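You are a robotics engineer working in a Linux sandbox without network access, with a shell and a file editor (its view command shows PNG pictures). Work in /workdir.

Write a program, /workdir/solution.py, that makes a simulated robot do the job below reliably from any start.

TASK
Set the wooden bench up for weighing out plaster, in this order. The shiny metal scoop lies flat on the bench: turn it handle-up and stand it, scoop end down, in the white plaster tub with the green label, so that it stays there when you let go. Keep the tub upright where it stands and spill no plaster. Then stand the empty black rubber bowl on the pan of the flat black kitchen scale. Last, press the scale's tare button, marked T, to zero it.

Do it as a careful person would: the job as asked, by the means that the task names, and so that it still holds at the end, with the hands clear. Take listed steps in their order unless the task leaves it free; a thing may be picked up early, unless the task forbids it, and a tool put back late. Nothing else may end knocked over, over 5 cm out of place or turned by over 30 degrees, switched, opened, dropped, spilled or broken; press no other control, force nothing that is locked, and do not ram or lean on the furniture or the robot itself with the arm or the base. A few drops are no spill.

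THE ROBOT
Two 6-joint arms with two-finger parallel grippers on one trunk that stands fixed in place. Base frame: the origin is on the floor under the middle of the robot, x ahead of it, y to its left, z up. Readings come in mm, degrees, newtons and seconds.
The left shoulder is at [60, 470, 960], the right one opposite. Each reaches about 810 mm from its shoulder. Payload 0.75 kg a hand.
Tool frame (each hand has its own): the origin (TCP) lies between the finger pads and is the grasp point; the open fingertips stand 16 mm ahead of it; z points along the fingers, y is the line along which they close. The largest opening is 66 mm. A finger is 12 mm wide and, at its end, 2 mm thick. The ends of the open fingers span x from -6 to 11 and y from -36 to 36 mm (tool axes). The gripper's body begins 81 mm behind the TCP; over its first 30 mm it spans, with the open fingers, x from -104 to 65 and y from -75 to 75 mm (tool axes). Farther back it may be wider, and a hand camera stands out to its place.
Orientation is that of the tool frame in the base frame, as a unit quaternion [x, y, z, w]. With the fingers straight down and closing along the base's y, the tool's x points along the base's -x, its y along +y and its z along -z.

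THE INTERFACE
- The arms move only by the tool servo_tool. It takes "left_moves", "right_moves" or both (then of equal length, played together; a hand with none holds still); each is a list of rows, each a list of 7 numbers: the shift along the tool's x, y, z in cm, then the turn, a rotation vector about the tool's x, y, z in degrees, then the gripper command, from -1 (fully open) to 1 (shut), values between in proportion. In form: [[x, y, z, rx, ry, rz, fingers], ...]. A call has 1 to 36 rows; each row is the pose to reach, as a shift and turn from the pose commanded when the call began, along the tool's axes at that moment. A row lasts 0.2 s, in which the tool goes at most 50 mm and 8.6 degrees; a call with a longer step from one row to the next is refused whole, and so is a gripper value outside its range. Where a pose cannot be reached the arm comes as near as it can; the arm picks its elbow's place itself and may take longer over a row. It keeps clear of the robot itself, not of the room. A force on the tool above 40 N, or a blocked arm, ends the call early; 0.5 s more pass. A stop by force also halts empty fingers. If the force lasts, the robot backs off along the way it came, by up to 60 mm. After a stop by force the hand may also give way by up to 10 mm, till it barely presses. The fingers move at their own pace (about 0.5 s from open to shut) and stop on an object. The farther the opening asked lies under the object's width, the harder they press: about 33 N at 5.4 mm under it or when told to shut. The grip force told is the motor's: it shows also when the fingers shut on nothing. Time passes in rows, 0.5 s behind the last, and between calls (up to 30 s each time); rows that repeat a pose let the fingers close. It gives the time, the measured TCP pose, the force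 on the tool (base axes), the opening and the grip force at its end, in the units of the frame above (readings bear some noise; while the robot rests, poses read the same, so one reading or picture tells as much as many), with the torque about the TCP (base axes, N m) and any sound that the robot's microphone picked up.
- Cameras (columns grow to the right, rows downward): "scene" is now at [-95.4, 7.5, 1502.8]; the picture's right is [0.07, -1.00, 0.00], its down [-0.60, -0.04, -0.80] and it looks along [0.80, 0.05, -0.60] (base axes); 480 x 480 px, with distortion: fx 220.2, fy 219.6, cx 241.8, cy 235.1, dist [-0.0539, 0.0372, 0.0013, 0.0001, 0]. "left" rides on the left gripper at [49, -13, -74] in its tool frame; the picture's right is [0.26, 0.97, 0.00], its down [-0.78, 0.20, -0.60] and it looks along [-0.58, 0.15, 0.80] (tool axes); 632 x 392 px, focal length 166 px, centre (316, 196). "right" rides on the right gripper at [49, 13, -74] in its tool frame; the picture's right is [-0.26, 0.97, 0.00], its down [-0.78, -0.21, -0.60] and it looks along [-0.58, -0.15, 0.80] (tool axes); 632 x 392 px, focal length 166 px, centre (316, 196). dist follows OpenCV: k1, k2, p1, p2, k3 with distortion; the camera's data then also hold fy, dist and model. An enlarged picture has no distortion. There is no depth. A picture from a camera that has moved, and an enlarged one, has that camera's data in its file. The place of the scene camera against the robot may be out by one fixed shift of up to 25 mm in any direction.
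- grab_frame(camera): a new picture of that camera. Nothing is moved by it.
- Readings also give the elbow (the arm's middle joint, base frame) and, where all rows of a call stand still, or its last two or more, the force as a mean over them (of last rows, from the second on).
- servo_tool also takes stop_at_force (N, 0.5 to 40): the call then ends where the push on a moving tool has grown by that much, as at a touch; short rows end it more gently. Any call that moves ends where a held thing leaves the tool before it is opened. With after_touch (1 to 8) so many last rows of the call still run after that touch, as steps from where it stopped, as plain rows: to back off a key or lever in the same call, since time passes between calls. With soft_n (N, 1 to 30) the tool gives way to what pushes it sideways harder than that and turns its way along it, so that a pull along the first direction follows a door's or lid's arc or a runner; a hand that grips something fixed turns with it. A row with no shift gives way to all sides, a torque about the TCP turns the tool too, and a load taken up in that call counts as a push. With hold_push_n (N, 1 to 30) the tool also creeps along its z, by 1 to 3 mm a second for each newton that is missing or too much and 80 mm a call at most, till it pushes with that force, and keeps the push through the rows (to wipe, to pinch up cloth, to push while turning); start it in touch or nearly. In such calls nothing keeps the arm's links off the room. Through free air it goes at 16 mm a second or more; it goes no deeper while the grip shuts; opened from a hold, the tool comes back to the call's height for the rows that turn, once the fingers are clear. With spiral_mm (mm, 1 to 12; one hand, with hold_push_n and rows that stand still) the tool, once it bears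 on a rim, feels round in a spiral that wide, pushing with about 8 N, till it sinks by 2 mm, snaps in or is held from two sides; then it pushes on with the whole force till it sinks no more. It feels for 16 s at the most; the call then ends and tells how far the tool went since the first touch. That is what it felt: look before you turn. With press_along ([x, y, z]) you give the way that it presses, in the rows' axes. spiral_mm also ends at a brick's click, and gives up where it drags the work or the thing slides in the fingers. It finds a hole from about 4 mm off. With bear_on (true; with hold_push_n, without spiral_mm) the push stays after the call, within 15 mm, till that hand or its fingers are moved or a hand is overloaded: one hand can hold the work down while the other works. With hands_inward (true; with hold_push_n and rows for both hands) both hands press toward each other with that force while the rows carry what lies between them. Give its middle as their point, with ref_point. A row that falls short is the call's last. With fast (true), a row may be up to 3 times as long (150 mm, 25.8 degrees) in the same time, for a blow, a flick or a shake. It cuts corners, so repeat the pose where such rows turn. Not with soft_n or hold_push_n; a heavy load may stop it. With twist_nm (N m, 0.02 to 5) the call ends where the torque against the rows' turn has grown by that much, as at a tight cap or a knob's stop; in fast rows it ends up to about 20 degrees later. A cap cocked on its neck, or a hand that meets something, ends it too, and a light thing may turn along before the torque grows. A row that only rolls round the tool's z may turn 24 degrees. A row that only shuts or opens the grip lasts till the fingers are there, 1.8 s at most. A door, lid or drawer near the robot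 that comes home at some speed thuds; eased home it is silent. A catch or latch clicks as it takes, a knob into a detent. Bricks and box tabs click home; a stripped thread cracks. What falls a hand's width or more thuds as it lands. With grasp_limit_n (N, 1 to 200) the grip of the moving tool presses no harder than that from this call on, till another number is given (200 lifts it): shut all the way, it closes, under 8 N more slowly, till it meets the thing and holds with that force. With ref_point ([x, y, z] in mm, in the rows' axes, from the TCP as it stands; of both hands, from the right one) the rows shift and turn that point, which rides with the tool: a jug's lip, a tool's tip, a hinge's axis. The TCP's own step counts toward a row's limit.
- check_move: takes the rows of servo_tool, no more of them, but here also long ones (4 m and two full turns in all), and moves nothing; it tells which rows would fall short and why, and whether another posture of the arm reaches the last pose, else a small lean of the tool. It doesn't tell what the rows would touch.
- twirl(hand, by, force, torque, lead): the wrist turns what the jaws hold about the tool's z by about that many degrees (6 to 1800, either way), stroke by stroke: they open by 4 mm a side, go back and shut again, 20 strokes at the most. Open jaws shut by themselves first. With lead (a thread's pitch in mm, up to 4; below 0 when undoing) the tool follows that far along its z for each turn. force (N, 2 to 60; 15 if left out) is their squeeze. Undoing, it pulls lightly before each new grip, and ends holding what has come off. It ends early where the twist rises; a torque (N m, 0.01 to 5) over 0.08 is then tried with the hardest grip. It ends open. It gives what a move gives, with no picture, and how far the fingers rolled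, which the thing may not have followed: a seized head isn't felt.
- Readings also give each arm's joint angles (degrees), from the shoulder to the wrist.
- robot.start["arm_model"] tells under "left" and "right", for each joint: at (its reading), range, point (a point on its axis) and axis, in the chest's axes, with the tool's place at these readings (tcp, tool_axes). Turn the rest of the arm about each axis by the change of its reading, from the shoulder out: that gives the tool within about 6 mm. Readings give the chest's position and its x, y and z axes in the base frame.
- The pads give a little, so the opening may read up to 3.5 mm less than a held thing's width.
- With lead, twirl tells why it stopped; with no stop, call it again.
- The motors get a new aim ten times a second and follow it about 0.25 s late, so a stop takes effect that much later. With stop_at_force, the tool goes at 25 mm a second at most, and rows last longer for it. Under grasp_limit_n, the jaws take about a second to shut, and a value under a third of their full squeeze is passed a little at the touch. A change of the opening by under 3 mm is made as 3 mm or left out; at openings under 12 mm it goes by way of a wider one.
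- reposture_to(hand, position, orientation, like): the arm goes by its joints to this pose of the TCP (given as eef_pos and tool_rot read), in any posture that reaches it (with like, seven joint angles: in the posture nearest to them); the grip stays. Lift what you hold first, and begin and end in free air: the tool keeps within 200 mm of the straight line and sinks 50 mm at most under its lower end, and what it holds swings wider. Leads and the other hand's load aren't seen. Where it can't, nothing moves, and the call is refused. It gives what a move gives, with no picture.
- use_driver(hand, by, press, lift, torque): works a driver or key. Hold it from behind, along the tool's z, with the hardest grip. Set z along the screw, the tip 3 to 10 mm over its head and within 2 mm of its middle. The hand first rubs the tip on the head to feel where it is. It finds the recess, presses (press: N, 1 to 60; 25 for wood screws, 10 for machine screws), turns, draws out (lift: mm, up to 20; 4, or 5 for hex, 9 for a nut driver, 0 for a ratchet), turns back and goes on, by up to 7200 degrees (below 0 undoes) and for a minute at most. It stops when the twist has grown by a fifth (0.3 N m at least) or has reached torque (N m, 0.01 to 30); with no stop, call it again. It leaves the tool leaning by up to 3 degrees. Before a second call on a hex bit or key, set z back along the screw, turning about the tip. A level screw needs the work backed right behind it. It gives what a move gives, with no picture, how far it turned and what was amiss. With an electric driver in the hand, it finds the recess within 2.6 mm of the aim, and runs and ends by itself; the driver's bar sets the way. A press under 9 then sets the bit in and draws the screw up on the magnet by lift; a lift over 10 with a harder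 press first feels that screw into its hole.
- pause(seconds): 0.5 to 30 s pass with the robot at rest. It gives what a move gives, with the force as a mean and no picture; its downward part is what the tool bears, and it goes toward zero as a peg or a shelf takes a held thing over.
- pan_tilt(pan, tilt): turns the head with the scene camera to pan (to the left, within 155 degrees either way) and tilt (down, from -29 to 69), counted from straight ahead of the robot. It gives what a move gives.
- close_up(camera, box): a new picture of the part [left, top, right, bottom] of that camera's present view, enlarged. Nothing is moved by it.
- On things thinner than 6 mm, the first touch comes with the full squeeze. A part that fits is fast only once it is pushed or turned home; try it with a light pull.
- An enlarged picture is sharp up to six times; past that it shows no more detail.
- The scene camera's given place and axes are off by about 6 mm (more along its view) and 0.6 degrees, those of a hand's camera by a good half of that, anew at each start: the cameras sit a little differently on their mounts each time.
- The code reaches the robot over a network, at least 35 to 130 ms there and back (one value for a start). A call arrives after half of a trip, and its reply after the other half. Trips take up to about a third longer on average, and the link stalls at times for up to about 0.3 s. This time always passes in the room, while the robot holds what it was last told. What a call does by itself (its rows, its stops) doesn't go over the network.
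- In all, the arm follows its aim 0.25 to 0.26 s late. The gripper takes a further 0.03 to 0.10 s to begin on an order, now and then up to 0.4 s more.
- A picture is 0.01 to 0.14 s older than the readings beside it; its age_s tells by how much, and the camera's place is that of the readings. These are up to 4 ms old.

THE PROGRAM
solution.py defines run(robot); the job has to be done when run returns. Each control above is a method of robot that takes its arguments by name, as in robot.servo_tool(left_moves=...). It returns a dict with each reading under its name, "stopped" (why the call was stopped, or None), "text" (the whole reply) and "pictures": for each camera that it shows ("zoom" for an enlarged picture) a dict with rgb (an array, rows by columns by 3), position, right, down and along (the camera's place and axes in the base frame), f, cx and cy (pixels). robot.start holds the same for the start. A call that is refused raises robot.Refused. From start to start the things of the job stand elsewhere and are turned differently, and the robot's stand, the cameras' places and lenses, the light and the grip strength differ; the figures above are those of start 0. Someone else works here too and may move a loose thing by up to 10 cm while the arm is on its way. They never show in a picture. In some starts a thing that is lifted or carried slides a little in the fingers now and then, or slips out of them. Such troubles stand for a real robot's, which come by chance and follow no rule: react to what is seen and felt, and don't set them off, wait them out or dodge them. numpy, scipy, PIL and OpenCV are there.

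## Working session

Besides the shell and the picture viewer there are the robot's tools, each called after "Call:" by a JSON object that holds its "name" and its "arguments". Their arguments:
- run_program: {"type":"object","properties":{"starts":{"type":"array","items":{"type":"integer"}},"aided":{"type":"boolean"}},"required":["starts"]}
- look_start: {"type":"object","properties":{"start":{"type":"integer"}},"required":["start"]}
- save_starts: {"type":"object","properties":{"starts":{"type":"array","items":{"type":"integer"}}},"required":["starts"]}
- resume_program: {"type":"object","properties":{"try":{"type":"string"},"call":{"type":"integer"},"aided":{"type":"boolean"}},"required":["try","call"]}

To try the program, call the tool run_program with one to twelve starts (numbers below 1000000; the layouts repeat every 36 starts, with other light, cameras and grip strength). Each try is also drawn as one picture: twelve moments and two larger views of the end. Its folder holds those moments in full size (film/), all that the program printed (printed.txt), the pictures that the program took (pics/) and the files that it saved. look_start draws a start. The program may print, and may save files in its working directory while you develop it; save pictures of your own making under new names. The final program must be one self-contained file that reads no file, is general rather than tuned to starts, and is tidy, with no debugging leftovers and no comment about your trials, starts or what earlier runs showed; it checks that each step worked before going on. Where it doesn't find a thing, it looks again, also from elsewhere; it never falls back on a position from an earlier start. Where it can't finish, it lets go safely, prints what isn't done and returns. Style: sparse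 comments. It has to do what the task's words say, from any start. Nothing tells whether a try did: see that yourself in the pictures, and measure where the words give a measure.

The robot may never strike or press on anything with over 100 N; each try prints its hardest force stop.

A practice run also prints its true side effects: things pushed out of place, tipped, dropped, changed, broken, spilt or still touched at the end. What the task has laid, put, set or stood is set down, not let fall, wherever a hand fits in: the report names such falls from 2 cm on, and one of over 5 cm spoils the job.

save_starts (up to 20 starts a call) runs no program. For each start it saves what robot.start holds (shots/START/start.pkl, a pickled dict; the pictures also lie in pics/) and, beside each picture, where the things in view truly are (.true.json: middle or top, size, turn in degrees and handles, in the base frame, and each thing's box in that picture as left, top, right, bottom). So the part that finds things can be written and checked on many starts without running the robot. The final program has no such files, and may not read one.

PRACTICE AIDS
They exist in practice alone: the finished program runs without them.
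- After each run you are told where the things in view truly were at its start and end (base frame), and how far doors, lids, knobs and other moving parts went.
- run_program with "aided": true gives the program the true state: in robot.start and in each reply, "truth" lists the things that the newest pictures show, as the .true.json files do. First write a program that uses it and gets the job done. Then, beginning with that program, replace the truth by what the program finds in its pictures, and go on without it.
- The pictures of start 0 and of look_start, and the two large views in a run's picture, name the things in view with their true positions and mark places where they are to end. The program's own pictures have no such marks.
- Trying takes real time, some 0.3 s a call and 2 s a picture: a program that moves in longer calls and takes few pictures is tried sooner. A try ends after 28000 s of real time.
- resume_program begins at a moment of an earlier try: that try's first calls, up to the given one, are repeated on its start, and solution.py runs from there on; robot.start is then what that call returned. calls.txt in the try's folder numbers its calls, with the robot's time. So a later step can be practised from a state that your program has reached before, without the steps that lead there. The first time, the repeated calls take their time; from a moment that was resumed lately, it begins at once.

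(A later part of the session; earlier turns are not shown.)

Call:
{"name": "run_program", "arguments": {"starts": [2,3,4,11,12,15], "aided": true}}

```text
start 2: the program ran to its end; ended at 125 s after 105 calls; force stops 0; side effects: none; picture: runs/008_start2/film.png
truly, at the start (base frame, mm): flour scoop middle [676.0, 365.0, 901.0], turned 113.0 degrees; plaster tub middle [692.0, 133.0, 930.0], turned 177.0 degrees; rubber bowl middle [615.0, -67.0, 910.0], turned 94.0 degrees; kitchen scale pan top [628.0, -230.0, 898.0], turned -90.0 degrees
truly, at the end (base frame, mm): flour scoop middle [666.0, 147.0, 990.0], turned 156.0 degrees; plaster tub middle [692.0, 133.0, 930.0], turned 177.0 degrees; rubber bowl middle [600.0, -240.0, 928.0], turned 56.0 degrees; kitchen scale pan top [628.0, -230.0, 898.0], turned -90.0 degrees; kitchen scale tare button middle [524.0, -285.0, 899.0], slid to -0.0 (shut 0.0, open 2.0)
truly, parts that move: kitchen scale tare button slides from 0 (shut) to 2 (open) mm: -0 at the start, -0 to 1.1 on the way, -0 at the end; cordless driver chuck turns from 0 (shut) to 360 (open) degrees: -0 at the start, -0 to -0 on the way, -0 at the end; cordless driver direction switch turns from 0 (shut) to 90 (open) degrees: 0 at the start, 0 to 0 on the way, 0 at the end; cordless driver trigger slides from 0 (shut) to 8 (open) mm: -0 at the start, -0 to -0 on the way, -0 at the end; third hinge screw slides from 0 (shut) to 10 (open) mm: 0 at the start, 0 to 0 on the way, 0 at the end; fourth hinge screw slides from 0 (shut) to 10 (open) mm: 0 at the start, 0 to 0 on the way, 0 at the end; second hinge screw slides from 0 (shut) to 10 (open) mm: 0 at the start, 0 to 0 on the way, 0 at the end; first hinge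 screw slides from 0 (shut) to 10 (open) mm: 0 at the start, 0 to 0 on the way, 0 at the end
67.0, 152.0, 1056.0]] None
   truth plaster tub [692.0, 133.0, 930.0] 177.0 0 [880.0, 980.0] None None
   truth flour scoop [666.0, 147.0, 990.0] 154.0 101 [877.0, 1104.0] [[652.0, 157.0, 1054.0]] None
back left t 67.2 p [ 616.8  217.1 1085.7] err None w 66.0 0.1 F [17.5, -6.3, -1.9]  []
   truth flour scoop [666.0, 147.0, 990.0] 156.0 101 [876.0, 1104.0] [[652.0, 156.0, 1054.0]] None
   truth plaster tub [692.0, 133.0, 930.0] 177.0 0 [880.0, 980.0] None None
look right t 79.7 p [533.4 -82.1 994.9] err (array([-2.3, -1.2, -4.4]), array([-0.5,  0.4,  0. ])) w 66.0 0.1 F [3.6, 2.6, 6.7]  []
grip right t 83.2 p [568.7 -40.5 925.7] err (array([ 0.5, -0.5, -0.3]), array([-0.1, -0.3,  0.1])) w 45.1 0.2 F [-19.0, -16.4, -0.9]  []
shut right t 84.8 p [569.4 -39.6 927.2] err None w 3.1 22.7 F [-21.5, -16.2, -0.6]  []
   truth rubber bowl [619.0, -76.0, 912.0] 85.0 2 [879.0, 946.0] None None
lift right t 86.8 p [557.5 -55.4 970.9] err None w 2.9 22.7 F [-2.1, -0.6, -9.2]  []
   truth rubber bowl [605.0, -92.0, 954.0] 85.0 3 [919.0, 988.0] None None
overpan right t 91.1 p [ 602.6 -184.3  970.8] err (array([ 0.4, -0.8,  0.6]), array([-0.1,  0. ,  0. ])) w 2.9 23.1 F [3.4, 1.9, 6.0]  []
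   truth rubber bowl [630.0, -239.0, 943.0] 57.0 6 [904.0, 981.0] None None
      feel -20 [ 0.5  0.6 -1.1] [3.1, 1.6, 5.3]
      feel -14 [ 0.4  0.7 -2.3] [3.6, 2.4, 7.0]
      feel -8 [ 1.  -1.1 -4. ] [4.4, 2.5, 8.3]
      feel -2 [ 1.1 -2.  -7. ] [5.7, 4.0, 8.5]
      feel 4 [ -0.4  -2.  -10.4] [7.2, 5.3, 9.9]
set right t 97.7 p [ 602.5 -181.3  951.2] err (array([0.3, 2.2, 6. ]), array([ 0.4, -1.4,  0.4])) w 2.9 22.7 F [7.2, 5.3, 9.9]  []
   truth rubber bowl [630.0, -239.0, 929.0] 56.0 1 [898.0, 960.0] None None
   truth rubber bowl [630.0, -238.0, 928.0] 56.0 0 [898.0, 958.0] None None
hover right t 109.9 p [ 525.6 -283.7  931. ] err (array([-0.7,  0.4, -1. ]), array([ 0. , -0.1, -0.2])) w 0.0 17.8 F [-1.0, -0.2, 3.7]  []
press -5 right t 111.2 p [ 525.4 -284.4  923.7] err (array([-0.9, -0.3,  6.7]), array([ 0.2, -0.2, -0.2])) w 0.0 17.0 F [3.0, 2.3, 6.3]  []
press 0 right t 112.4 p [ 525.4 -285.1  918.6] err (array([-0.9, -1. ,  1.6]), array([-0.1, -0. , -0.1])) w 0.0 17.7 F [3.8, 1.0, 6.2]  []
   NOTE servo_tool ['heard: click']
press 5 right t 113.4 p [ 524.9 -284.   913.8] err (array([-1.4,  0.1, -3.2]), array([-0.2, -0.2,  0.2])) w 0.0 17.6 F [5.1, 1.6, 6.7]  ['heard: click']
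   truth kitchen scale tare button [524.0, -285.0, 898.0] None None None [[524.0, -285.0, 899.0]] 1.1

start 3: the program ran to its end; ended at 123 s after 106 calls; force stops 0; side effects: none; picture: runs/008_start3/film.png
truly, at the start (base frame, mm): flour scoop middle [583.0, 334.0, 901.0], turned 133.0 degrees; plaster tub middle [530.0, 61.0, 930.0], turned 157.0 degrees; rubber bowl middle [594.0, -103.0, 910.0], turned -7.0 degrees; kitchen scale pan top [578.0, -280.0, 898.0], turned -90.0 degrees; kitchen scale middle [560.0, -280.0, 889.0], turned -90.0 degrees
truly, at the end (base frame, mm): flour scoop middle [511.0, 85.0, 988.0], turned 116.0 degrees; plaster tub middle [530.0, 61.0, 930.0], turned 157.0 degrees; rubber bowl middle [580.0, -275.0, 928.0], turned 7.0 degrees; kitchen scale pan top [578.0, -280.0, 898.0], turned -90.0 degrees; kitchen scale tare button middle [474.0, -335.0, 899.0], slid to -0.0 (shut 0.0, open 2.0)
truly, parts that move: kitchen scale tare button slides from 0 (shut) to 2 (open) mm: -0 at the start, -0 to 1.2 on the way, -0 at the end; cordless driver chuck turns from 0 (shut) to 360 (open) degrees: -0 at the start, -0 to -0 on the way, -0 at the end; cordless driver direction switch turns from 0 (shut) to 90 (open) degrees: 0 at the start, 0 to 0 on the way, 0 at the end; third hinge screw slides from 0 (shut) to 10 (open) mm: 0 at the start, 0 to 0 on the way, 0 at the end; fourth hinge screw slides from 0 (shut) to 10 (open) mm: 0 at the start, 0 to 0 on the way, 0 at the end; cordless driver trigger slides from 0 (shut) to 8 (open) mm: -0 at the start, -0 to -0 on the way, -0 at the end; laser measure key slides from 0 (shut) to 4 (open) mm: -0 at the start, -0 to -0 on the way, -0 at the end
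.0, 930.0] 157.0 0 [880.0, 980.0] None None
   truth flour scoop [511.0, 85.0, 988.0] 117.0 106 [877.0, 1100.0] [[502.0, 105.0, 1050.0]] None
back left t 66.4 p [ 483.9  167.5 1091.6] err None w 65.8 0.1 F [13.3, -6.8, 0.3]  []
   truth flour scoop [511.0, 85.0, 988.0] 116.0 106 [877.0, 1099.0] [[502.0, 105.0, 1050.0]] None
   truth plaster tub [530.0, 61.0, 930.0] 157.0 0 [880.0, 980.0] None None
look right t 80.6 p [ 554.3 -160.1 1009.7] err (array([ 1.5, -0.6, -0.4]), array([ 0.1, -0.3, -0.1])) w 66.0 0.0 F [-22.7, -15.3, -8.2]  []
grip right t 83.7 p [ 586.3 -157.4  927.7] err (array([ 1.7, -1.2,  1.7]), array([-0.1, -0.3,  0.2])) w 45.1 0.1 F [-24.4, -15.8, -3.2]  []
shut right t 85.1 p [ 587.6 -156.9  928.3] err None w 2.4 21.4 F [-24.7, -16.3, 0.1]  []
   truth rubber bowl [597.0, -99.0, 910.0] -8.0 0 [880.0, 941.0] None None
lift right t 87.0 p [ 574.  -153.7  974.3] err None w 2.4 21.0 F [-0.9, -1.2, -10.3]  []
   truth rubber bowl [583.0, -96.0, 956.0] -8.0 1 [924.0, 988.0] None None
overpan right t 91.3 p [ 585.2 -333.7  972.1] err (array([-0.6,  0. ,  0.8]), array([ 0.2, -0. ,  0.2])) w 2.4 21.0 F [4.6, 0.8, 6.7]  []
   truth rubber bowl [578.0, -276.0, 952.0] 7.0 2 [920.0, 984.0] None None
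      feel -20 [ 0.7 -0.8  0.4] [6.2, 0.4, 6.1]
      feel -14 [ 0.1 -0.  -2.3] [3.4, 1.7, 6.4]
      feel -8 [ 0.6 -0.8 -2. ] [3.9, 0.4, 6.5]
      feel -2 [-0.2 -1.  -1.4] [4.1, 1.8, 7.0]
      feel 4 [-0.2 -0.6 -5.1] [7.9, 2.4, 13.3]
      feel 10 [ -0.4  -0.6 -10.8] [8.0, 2.7, 19.5]
set right t 98.4 p [ 586.4 -333.1  946.9] err (array([0.6, 0.6, 0.6]), array([ 0.2, -1.1,  0.4])) w 2.2 20.8 F [8.0, 2.7, 19.5]  []
   truth rubber bowl [580.0, -275.0, 928.0] 7.0 0 [898.0, 958.0] None None
   truth rubber bowl [580.0, -275.0, 928.0] 7.0 0 [898.0, 958.0] None None
hover right t 110.4 p [ 475.6 -334.2  932. ] err (array([-0.8,  0. ,  0. ]), array([ 0. , -0.1, -0.1])) w 0.0 15.1 F [3.3, 1.3, 6.8]  []
press -5 right t 111.5 p [ 476.2 -334.5  922.6] err (array([-0.2, -0.3,  5.6]), array([ 0. , -0.1, -0.1])) w 0.0 14.8 F [3.4, 1.4, 7.5]  []
press 0 right t 112.4 p [ 475.9 -334.5  918.5] err (array([-0.5, -0.3,  1.5]), array([-0. ,  0. , -0.1])) w 0.0 15.0 F [3.9, 0.9, 6.9]  []
   NOTE servo_tool ['heard: click']
press 5 right t 113.4 p [ 475.6 -334.6  915.7] err (array([-0.8, -0.4, -1.3]), array([ 0. , -0.1, -0.1])) w 0.0 14.9 F [3.9, -0.8, 8.4]  ['heard: click']
   truth kitchen scale tare button [474.0, -335.0, 898.0] None None None [[474.0, -335.0, 899.0]] 1.2

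start 4: the program ran to its end; ended at 131 s after 110 calls; force stops 0; side effects: none; picture: runs/008_start4/film.png
truly, at the start (base frame, mm): flour scoop middle [553.0, 371.0, 901.0], turned 150.0 degrees; plaster tub middle [640.0, 176.0, 930.0], turned 125.0 degrees; rubber bowl middle [528.0, 0.0, 910.0], turned 157.0 degrees; kitchen scale pan top [578.0, -180.0, 898.0], turned -90.0 degrees; kitchen scale tare button middle [474.0, -235.0, 899.0], slid to -0.0 (shut 0.0, open 2.0); kitchen scale middle [560.0, -180.0, 889.0], turned -90.0 degrees
truly, at the end (base frame, mm): flour scoop middle [616.0, 196.0, 988.0], turned 126.0 degrees; plaster tub middle [640.0, 176.0, 930.0], turned 125.0 degrees; rubber bowl middle [579.0, -177.0, 928.0], turned 172.0 degrees; kitchen scale pan top [578.0, -180.0, 898.0], turned -90.0 degrees; kitchen scale tare button middle [474.0, -235.0, 899.0], slid to -0.0 (shut 0.0, open 2.0)
truly, parts that move: kitchen scale tare button slides from 0 (shut) to 2 (open) mm: -0 at the start, -0 to 2 on the way, -0 at the end; cordless driver chuck turns from 0 (shut) to 360 (open) degrees: -0 at the start, -0 to -0 on the way, -0 at the end; cordless driver trigger slides from 0 (shut) to 8 (open) mm: -0 at the start, -0 to -0 on the way, -0 at the end; cordless driver direction switch turns from 0 (shut) to 90 (open) degrees: 0 at the start, 0 to 0 on the way, 0 at the end; laser measure key slides from 0 (shut) to 4 (open) mm: -0 at the start, -0 to -0 on the way, -0 at the end
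176.0, 930.0] 125.0 0 [880.0, 980.0] None None
   truth flour scoop [622.0, 196.0, 991.0] 113.0 103 [877.0, 1104.0] [[615.0, 214.0, 1053.0]] None
back left t 73.9 p [ 569.   266.5 1065.7] err None w 65.9 0.0 F [17.6, -3.7, -3.1]  []
   truth flour scoop [616.0, 197.0, 989.0] 125.0 106 [877.0, 1100.0] [[605.0, 215.0, 1050.0]] None
   truth plaster tub [640.0, 176.0, 930.0] 125.0 0 [880.0, 980.0] None None
look right t 86.6 p [ 501.9  -67.4 1005.7] err (array([ 0.5,  0.8, -1.4]), array([-0.2, -0.2,  0.1])) w 65.9 0.2 F [-12.1, -13.4, -3.7]  []
grip right t 90.0 p [537.2 -53.1 924.9] err (array([-0.2,  0.1, -1.1]), array([-0.1, -0. , -0.1])) w 45.0 0.1 F [-18.5, -16.0, -1.9]  []
shut right t 91.8 p [539.1 -52.4 925.6] err None w 3.8 23.2 F [-2.7, -2.5, 4.2]  []
   truth rubber bowl [529.0, 3.0, 911.0] 156.0 0 [880.0, 941.0] None None
lift right t 93.6 p [525.2 -58.7 972.4] err None w 3.6 23.1 F [3.2, 0.9, -7.3]  []
   truth rubber bowl [515.0, -4.0, 956.0] 156.0 1 [925.0, 987.0] None None
overpan right t 97.9 p [ 601.5 -228.3  969.6] err (array([-0.8, -0.6,  1. ]), array([-0.2, -0.2,  0.1])) w 3.6 22.8 F [0.8, 0.6, 5.5]  []
   truth rubber bowl [578.0, -178.0, 953.0] 171.0 2 [921.0, 986.0] None None
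      feel -20 [-0.3  0.3 -0.9] [1.9, 1.5, 4.5]
      feel -14 [ 0.2  0.8 -1.2] [1.2, 0.9, 6.4]
      feel -8 [-0.6  0.5 -1.2] [2.9, 0.4, 5.6]
      feel -2 [ 0.   0.2 -1.7] [-0.1, 0.3, 4.9]
      feel 4 [-0.8  1.1 -4.3] [5.1, 2.2, 9.0]
      feel 10 [-1.4  0.7 -9.8] [6.8, 0.1, 15.9]
set right t 105.0 p [ 604.  -228.2  943.4] err (array([ 1.7, -0.5, -0.2]), array([ 0.4, -0.7, -0.1])) w 3.6 23.2 F [6.8, 0.1, 15.9]  []
   truth rubber bowl [579.0, -178.0, 929.0] 172.0 1 [898.0, 960.0] None None
   truth rubber bowl [579.0, -177.0, 928.0] 172.0 0 [898.0, 958.0] None None
hover right t 117.2 p [ 476.7 -232.5  933. ] err (array([0.5, 1.3, 1. ]), array([ 0.1, -0.3, -0.1])) w 0.0 18.6 F [-11.1, -5.7, -0.1]  []
press -5 right t 118.3 p [ 474.6 -233.9  921.7] err (array([-1.6, -0.1,  4.7]), array([-0. ,  0. , -0.1])) w 0.0 18.2 F [0.8, 1.1, 6.1]  []
press 0 right t 119.3 p [ 474.5 -233.9  916.7] err (array([-1.7, -0.1, -0.3]), array([-0. ,  0. , -0.1])) w 0.0 17.8 F [1.2, 1.2, 5.7]  []
   NOTE servo_tool ['heard: click']
press 5 right t 120.2 p [ 474.7 -234.1  914.6] err (array([-1.5, -0.3, -2.4]), array([ 0.1, -0.2, -0.1])) w 0.0 17.9 F [1.3, 0.4, 10.4]  ['heard: click']
   truth kitchen scale tare button [474.0, -235.0, 897.0] None None None [[474.0, -235.0, 898.0]] 2.0

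start 11: the program ran to its end; ended at 124 s after 107 calls; force stops 0; side effects: none; picture: runs/008_start11/film.png
truly, at the start (base frame, mm): flour scoop middle [586.0, 259.0, 901.0], turned 52.0 degrees; plaster tub middle [675.0, 65.0, 930.0], turned 103.0 degrees; rubber bowl middle [712.0, -102.0, 910.0], turned 26.0 degrees; kitchen scale pan top [628.0, -280.0, 898.0], turned -90.0 degrees; kitchen scale middle [610.0, -280.0, 889.0], turned -90.0 degrees
truly, at the end (base frame, mm): flour scoop middle [649.0, 83.0, 990.0], turned 116.0 degrees; plaster tub middle [675.0, 66.0, 930.0], turned 103.0 degrees; rubber bowl middle [621.0, -271.0, 928.0], turned -13.0 degrees; kitchen scale pan top [628.0, -280.0, 898.0], turned -90.0 degrees; kitchen scale tare button middle [524.0, -335.0, 899.0], slid to -0.0 (shut 0.0, open 2.0)
truly, parts that move: kitchen scale tare button slides from 0 (shut) to 2 (open) mm: -0 at the start, -0 to 2 on the way, -0 at the end; cordless driver chuck turns from 0 (shut) to 360 (open) degrees: -0 at the start, -0 to -0 on the way, -0 at the end; cordless driver direction switch turns from 0 (shut) to 90 (open) degrees: 0 at the start, 0 to 0 on the way, 0 at the end; third hinge screw slides from 0 (shut) to 10 (open) mm: 0 at the start, 0 to 0 on the way, 0 at the end; cordless driver trigger slides from 0 (shut) to 8 (open) mm: -0 at the start, -0 to -0 on the way, -0 at the end; laser measure key slides from 0 (shut) to 4 (open) mm: -0 at the start, -0 to -0 on the way, -0 at the end
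0] 115.0 105 [877.0, 1105.0] [[640.0, 104.0, 1053.0]] None
back left t 62.9 p [ 610.8  160.1 1058.5] err None w 65.8 0.0 F [18.3, -7.3, -4.4]  []
   truth flour scoop [649.0, 83.0, 991.0] 115.0 106 [877.0, 1104.0] [[640.0, 104.0, 1052.0]] None
   truth plaster tub [675.0, 66.0, 930.0] 103.0 0 [880.0, 980.0] None None
look right t 77.1 p [ 619.8 -120.6  974.5] err (array([ 0.7, -0.3, -2.8]), array([-0.2,  0.2, -0.1])) w 66.1 0.1 F [-17.8, -8.5, 0.3]  []
grip right t 80.4 p [671.4 -68.4 928.3] err (array([ 0.8, -1.1,  2.3]), array([-0.4, -0.1,  0.1])) w 44.9 0.2 F [-23.9, -13.9, 2.0]  []
shut right t 81.9 p [672.9 -69.  930.5] err None w 4.9 21.2 F [-4.5, -4.8, 5.5]  []
   truth rubber bowl [710.0, -109.0, 916.0] 17.0 7 [877.0, 955.0] None None
lift right t 83.8 p [653.9 -86.2 956.4] err None w 4.3 21.5 F [26.7, 14.7, -3.3]  []
   truth rubber bowl [692.0, -126.0, 942.0] 19.0 6 [903.0, 980.0] None None
overpan right t 88.8 p [ 624.5 -228.7  974.4] err (array([0.8, 0.3, 0.9]), array([ 0.1, -0.1,  0.2])) w 4.1 20.6 F [1.7, 2.8, 4.4]  []
   truth rubber bowl [622.0, -276.0, 957.0] -23.0 6 [919.0, 995.0] None None
      feel -20 [ 1.6 -0.5 -0.1] [3.5, 1.5, 5.2]
      feel -14 [ 1.  -0.2  0.9] [2.3, 2.5, 4.5]
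      feel -8 [ 0.7 -0.1  1.4] [3.7, 1.7, 4.5]
      feel -2 [ 0.6 -1.4 -1.4] [1.2, 3.9, 7.0]
      feel 4 [ 0.3 -2.3 -7.5] [1.3, 4.2, 11.5]
set right t 94.9 p [ 623.3 -226.8  951.9] err (array([-0.4,  2.2,  3.4]), array([-0.3, -1. ,  0.9])) w 4.1 20.8 F [1.3, 4.2, 11.5]  []
   truth rubber bowl [621.0, -274.0, 935.0] -22.0 7 [895.0, 974.0] None None
   truth rubber bowl [621.0, -271.0, 928.0] -13.0 0 [898.0, 958.0] None None
hover right t 109.9 p [ 525.5 -334.2  936. ] err (array([-0.9,  0.1,  4. ]), array([-0. , -0.5, -0.1])) w 0.0 16.2 F [4.5, 0.1, 4.6]  []
press -5 right t 111.1 p [ 527.5 -333.5  927.6] err (array([ 1.1,  0.8, 10.6]), array([ 0.3, -0.5, -0. ])) w 0.0 16.7 F [3.2, 1.8, 6.6]  []
press 0 right t 112.0 p [ 527.7 -334.6  922.7] err (array([ 1.3, -0.3,  5.7]), array([ 0.2, -0.6, -0.1])) w 0.0 16.4 F [3.7, 1.7, 6.7]  []
press 5 right t 113.0 p [ 527.7 -334.4  917.6] err (array([ 1.3, -0.1,  0.6]), array([ 0.2, -0.7, -0.1])) w 0.0 16.8 F [2.9, 1.1, 6.1]  []
   NOTE servo_tool ['heard: click']
press 10 right t 114.0 p [ 528.5 -334.3  914.8] err (array([ 2.1,  0. , -2.2]), array([ 0.1, -0.9,  0.1])) w 0.0 16.9 F [1.9, -0.1, 9.7]  ['heard: click']
   truth kitchen scale tare button [524.0, -335.0, 897.0] None None None [[524.0, -335.0, 898.0]] 2.0

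start 12: the program ran to its end; ended at 158 s after 139 calls; force stops 0; side effects: none; picture: runs/008_start12/film.png
truly, at the start (base frame, mm): flour scoop middle [612.0, 239.0, 901.0], turned -1.0 degrees; plaster tub middle [641.0, 90.0, 930.0], turned -130.0 degrees; rubber bowl middle [563.0, -107.0, 910.0], turned 78.0 degrees; kitchen scale pan top [578.0, -280.0, 898.0], turned -90.0 degrees; kitchen scale tare button middle [474.0, -335.0, 899.0], slid to -0.0 (shut 0.0, open 2.0); kitchen scale middle [560.0, -280.0, 889.0], turned -90.0 degrees
truly, at the end (base frame, mm): flour scoop middle [712.0, -6.0, 895.0], turned 175.0 degrees; plaster tub middle [639.0, 91.0, 930.0], turned -129.0 degrees; rubber bowl middle [658.0, -95.0, 910.0], turned 77.0 degrees; kitchen scale pan top [578.0, -280.0, 898.0], turned -90.0 degrees; kitchen scale tare button middle [474.0, -335.0, 899.0], slid to -0.0 (shut 0.0, open 2.0)
truly, parts that move: kitchen scale tare button slides from 0 (shut) to 2 (open) mm: -0 at the start, -0 to 1.2 on the way, -0 at the end; cordless driver chuck turns from 0 (shut) to 360 (open) degrees: -0 at the start, -0 to -0 on the way, -0 at the end; cordless driver direction switch turns from 0 (shut) to 90 (open) degrees: 0 at the start, 0 to 0 on the way, 0 at the end; cordless driver trigger slides from 0 (shut) to 8 (open) mm: -0 at the start, -0 to -0 on the way, -0 at the end; third rail dowel slides from 0 (shut) to 14 (open) mm: 0 at the start, 0 to 0 on the way, 0 at the end; second rail dowel slides from 0 (shut) to 14 (open) mm: 0 at the start, 0 to 0 on the way, 0 at the end; second hinge screw slides from 0 (shut) to 10 (open) mm: 0 at the start, 0 to 0 on the way, 0 at the end; first hinge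 screw slides from 0 (shut) to 10 (open) mm: 0 at the start, 0 to 0 on the way, 0 at the end
712.0, -6.0, 895.0] 175.0 169 [864.0, 925.0] [[647.0, 1.0, 893.0]] None
back left t 100.7 p [ 580.7  188.7 1060.1] err None w 66.0 0.0 F [17.0, -7.0, -4.0]  []
   truth flour scoop [712.0, -6.0, 895.0] 175.0 169 [865.0, 925.0] [[647.0, 1.0, 893.0]] None
   truth plaster tub [639.0, 91.0, 930.0] -129.0 0 [880.0, 980.0] None None
look right t 113.8 p [ 496.1 -105.5 1011.9] err (array([ 0.3,  1.8, -0.6]), array([ 0.2,  0.1, -0.1])) w 66.0 0.1 F [-17.9, -13.1, -7.0]  []
grip right t 119.4 p [567.  -84.7 917.2] err (array([-5.3, -5.2, -8.8]), array([-0.3,  0.8, -0. ])) w 45.1 0.0 F [9.9, 7.5, -2.0]  []
shut right t 120.8 p [567.4 -84.1 920.6] err None w 0.0 24.3 F [15.8, 11.6, 0.4]  []
   truth rubber bowl [658.0, -95.0, 910.0] 77.0 0 [880.0, 940.0] None None
lift right t 122.7 p [554.  -96.1 968. ] err None w 0.0 24.3 F [10.3, 7.3, -3.3]  []
   truth rubber bowl [658.0, -95.0, 910.0] 77.0 0 [880.0, 940.0] None None
overpan right t 127.5 p [ 547.8 -231.4  962.9] err (array([-0.7, -0.5, -0.7]), array([-0.2,  0.2, -0.2])) w 0.0 24.8 F [14.7, 8.8, 2.0]  []
   truth rubber bowl [658.0, -95.0, 910.0] 77.0 0 [880.0, 940.0] None None
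      feel -18 [0.4 0.2 1.3] [17.5, 9.7, 1.3]
      feel -12 [0.3 0.5 1.2] [2.7, 0.8, 5.7]
      feel -6 [0.1 0.1 0.6] [2.5, 0.7, 5.5]
      feel 0 [0.1 0.5 0.9] [1.2, 1.1, 4.4]
      feel 6 [ 0.8 -0.   1.9] [-1.9, -1.5, 3.5]
      feel 12 [0.8 0.3 0.4] [0.5, -0.7, 3.9]
      feel 18 [-0.8  0.9 -0.2] [1.8, 1.9, 5.5]
      feel 24 [-0.9  0.9 -0.7] [1.8, 0.2, 5.9]
set right t 137.8 p [ 550.1 -231.2  915.6] err (array([  1.6,  -0.3, -23. ]), array([-0.1,  0. , -0. ])) w 0.0 24.1 F [1.8, 0.2, 5.9]  []
   truth rubber bowl [658.0, -95.0, 910.0] 77.0 0 [880.0, 940.0] None None
   truth rubber bowl [658.0, -95.0, 910.0] 77.0 0 [880.0, 940.0] None None
hover right t 146.2 p [ 475.9 -333.   932.9] err (array([-0.5,  1.2,  0.9]), array([ 0.3, -0.2,  0.1])) w 0.0 26.1 F [2.0, 0.3, 5.2]  []
press -5 right t 147.3 p [ 477.1 -334.5  922.5] err (array([ 0.7, -0.3,  5.5]), array([-0.2, -0.1, -0.1])) w 0.0 25.8 F [1.4, 1.0, 5.7]  []
press 0 right t 148.3 p [ 476.2 -334.4  918.3] err (array([-0.2, -0.2,  1.3]), array([ 0.2, -0.3, -0.1])) w 0.0 25.5 F [2.5, 1.8, 4.9]  []
   NOTE servo_tool ['heard: click']
press 5 right t 149.2 p [ 476.2 -334.3  915.2] err (array([-0.2, -0.1, -1.8]), array([ 0.1, -0.3, -0.2])) w 0.0 25.4 F [1.4, 0.9, 8.0]  ['heard: click']
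   truth kitchen scale tare button [474.0, -335.0, 898.0] None None None [[474.0, -335.0, 899.0]] 1.2

start 15: the program ran to its end; ended at 160 s after 132 calls; force stops 0; side effects: none; picture: runs/008_start15/film.png
truly, at the start (base frame, mm): flour scoop middle [680.0, 342.0, 901.0], turned 11.0 degrees; plaster tub middle [690.0, 181.0, 930.0], turned -9.0 degrees; rubber bowl middle [625.0, 16.0, 910.0], turned 159.0 degrees; kitchen scale pan top [578.0, -180.0, 898.0], turned -90.0 degrees; kitchen scale tare button middle [474.0, -235.0, 899.0], slid to -0.0 (shut 0.0, open 2.0); kitchen scale middle [560.0, -180.0, 889.0], turned -90.0 degrees
truly, at the end (base frame, mm): flour scoop middle [664.0, 203.0, 988.0], turned 115.0 degrees; plaster tub middle [686.0, 180.0, 930.0], turned -10.0 degrees; rubber bowl middle [572.0, -171.0, 928.0], turned -155.0 degrees; kitchen scale pan top [578.0, -180.0, 898.0], turned -90.0 degrees; kitchen scale tare button middle [474.0, -235.0, 899.0], slid to -0.0 (shut 0.0, open 2.0)
truly, parts that move: kitchen scale tare button slides from 0 (shut) to 2 (open) mm: -0 at the start, -0 to 0.9 on the way, -0 at the end; cordless driver chuck turns from 0 (shut) to 360 (open) degrees: -0 at the start, -0 to -0 on the way, -0 at the end; cordless driver trigger slides from 0 (shut) to 8 (open) mm: -0 at the start, -0 to -0 on the way, -0 at the end; cordless driver direction switch turns from 0 (shut) to 90 (open) degrees: 0 at the start, 0 to 0 on the way, 0 at the end; third rail dowel slides from 0 (shut) to 14 (open) mm: 0 at the start, 0 to 0 on the way, 0 at the end; fourth hinge screw slides from 0 (shut) to 10 (open) mm: 0 at the start, 0 to 0 on the way, 0 at the end; third hinge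 screw slides from 0 (shut) to 10 (open) mm: 0 at the start, 0 to 0 on the way, 0 at the end; second hinge screw slides from 0 (shut) to 10 (open) mm: 0 at the start, 0 to 0 on the way, 0 at the end
, 992.0] 157.0 94 [879.0, 1106.0] [[659.0, 191.0, 1057.0]] None
   truth plaster tub [686.0, 180.0, 930.0] -9.0 0 [880.0, 980.0] None None
   truth flour scoop [665.0, 193.0, 993.0] 132.0 99 [880.0, 1106.0] [[657.0, 205.0, 1057.0]] None
back left t 103.0 p [ 609.9  272.  1090.9] err None w 65.8 0.1 F [18.4, -3.9, -1.8]  []
   truth flour scoop [664.0, 203.0, 989.0] 116.0 105 [877.0, 1101.0] [[656.0, 222.0, 1051.0]] None
   truth plaster tub [686.0, 180.0, 930.0] -10.0 0 [880.0, 980.0] None None
look right t 115.2 p [575.3 -65.3 979. ] err (array([-0.7, -0.3,  1.7]), array([ 0.3, -0.2, -0.2])) w 66.0 0.0 F [2.3, 3.4, 5.6]  []
grip right t 120.5 p [642.4 -32.8 933.3] err (array([-1.1,  1.9,  7.3]), array([ 1.3, -0.2, -0.4])) w 45.5 1.1 F [-16.3, -13.1, 7.9]  []
shut right t 122.0 p [641.6 -30.6 934.5] err None w 4.4 28.5 F [-10.1, -6.6, 10.5]  []
   truth rubber bowl [616.0, 26.0, 917.0] 179.0 8 [878.0, 957.0] None None
lift right t 123.6 p [620.  -47.  951.3] err None w 3.9 29.0 F [21.5, 18.8, -3.6]  []
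   truth rubber bowl [595.0, 8.0, 928.0] 178.0 3 [893.0, 962.0] None None
overpan right t 128.7 p [ 616.  -212.9  978. ] err (array([ 0.3, -0.8,  0.5]), array([-0.4, -0.2, -0. ])) w 3.4 28.6 F [3.8, 0.7, 5.1]  []
   truth rubber bowl [569.0, -173.0, 951.0] -153.0 7 [911.0, 991.0] None None
      feel -20 [ 0.6  1.3 -0.8] [2.9, 0.6, 5.8]
      feel -14 [ 1.1  1.7 -0.3] [3.3, 1.0, 4.2]
      feel -8 [ 0.7  0.8 -1.3] [2.8, -1.1, 6.2]
      feel -2 [-0.4  1.3 -7.2] [2.9, -1.1, 9.5]
set right t 133.7 p [ 616.1 -213.4  961.2] err (array([ 0.4, -1.3,  8.7]), array([ 0.2, -0.8, -0.3])) w 3.4 28.7 F [2.9, -1.1, 9.5]  []
   truth rubber bowl [569.0, -173.0, 935.0] -153.0 8 [894.0, 977.0] None None
   truth rubber bowl [572.0, -171.0, 928.0] -155.0 0 [898.0, 958.0] None None
hover right t 145.2 p [ 475.4 -232.4  934.4] err (array([-0.8,  1.4,  2.4]), array([-0.1, -0.4,  0.1])) w 0.0 22.3 F [4.0, 1.8, 6.6]  []
press -5 right t 146.5 p [ 477.  -236.5  924.2] err (array([ 0.8, -2.7,  7.2]), array([ 0.2, -0.2, -0.4])) w 0.0 22.4 F [3.3, 2.0, 4.9]  []
press 0 right t 147.5 p [ 477.4 -236.1  918.5] err (array([ 1.2, -2.3,  1.5]), array([ 0.3, -0.4, -0.2])) w 0.0 22.5 F [4.0, 2.4, 5.1]  []
   NOTE servo_tool ['heard: click']
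press 5 right t 148.5 p [ 477.2 -236.3  916.2] err (array([ 1. , -2.5, -0.8]), array([ 0.3, -0.5, -0.1])) w 0.0 23.0 F [1.7, 0.0, 8.4]  ['heard: click']
   truth kitchen scale tare button [474.0, -235.0, 898.0] None None None [[474.0, -235.0, 900.0]] 0.9
```

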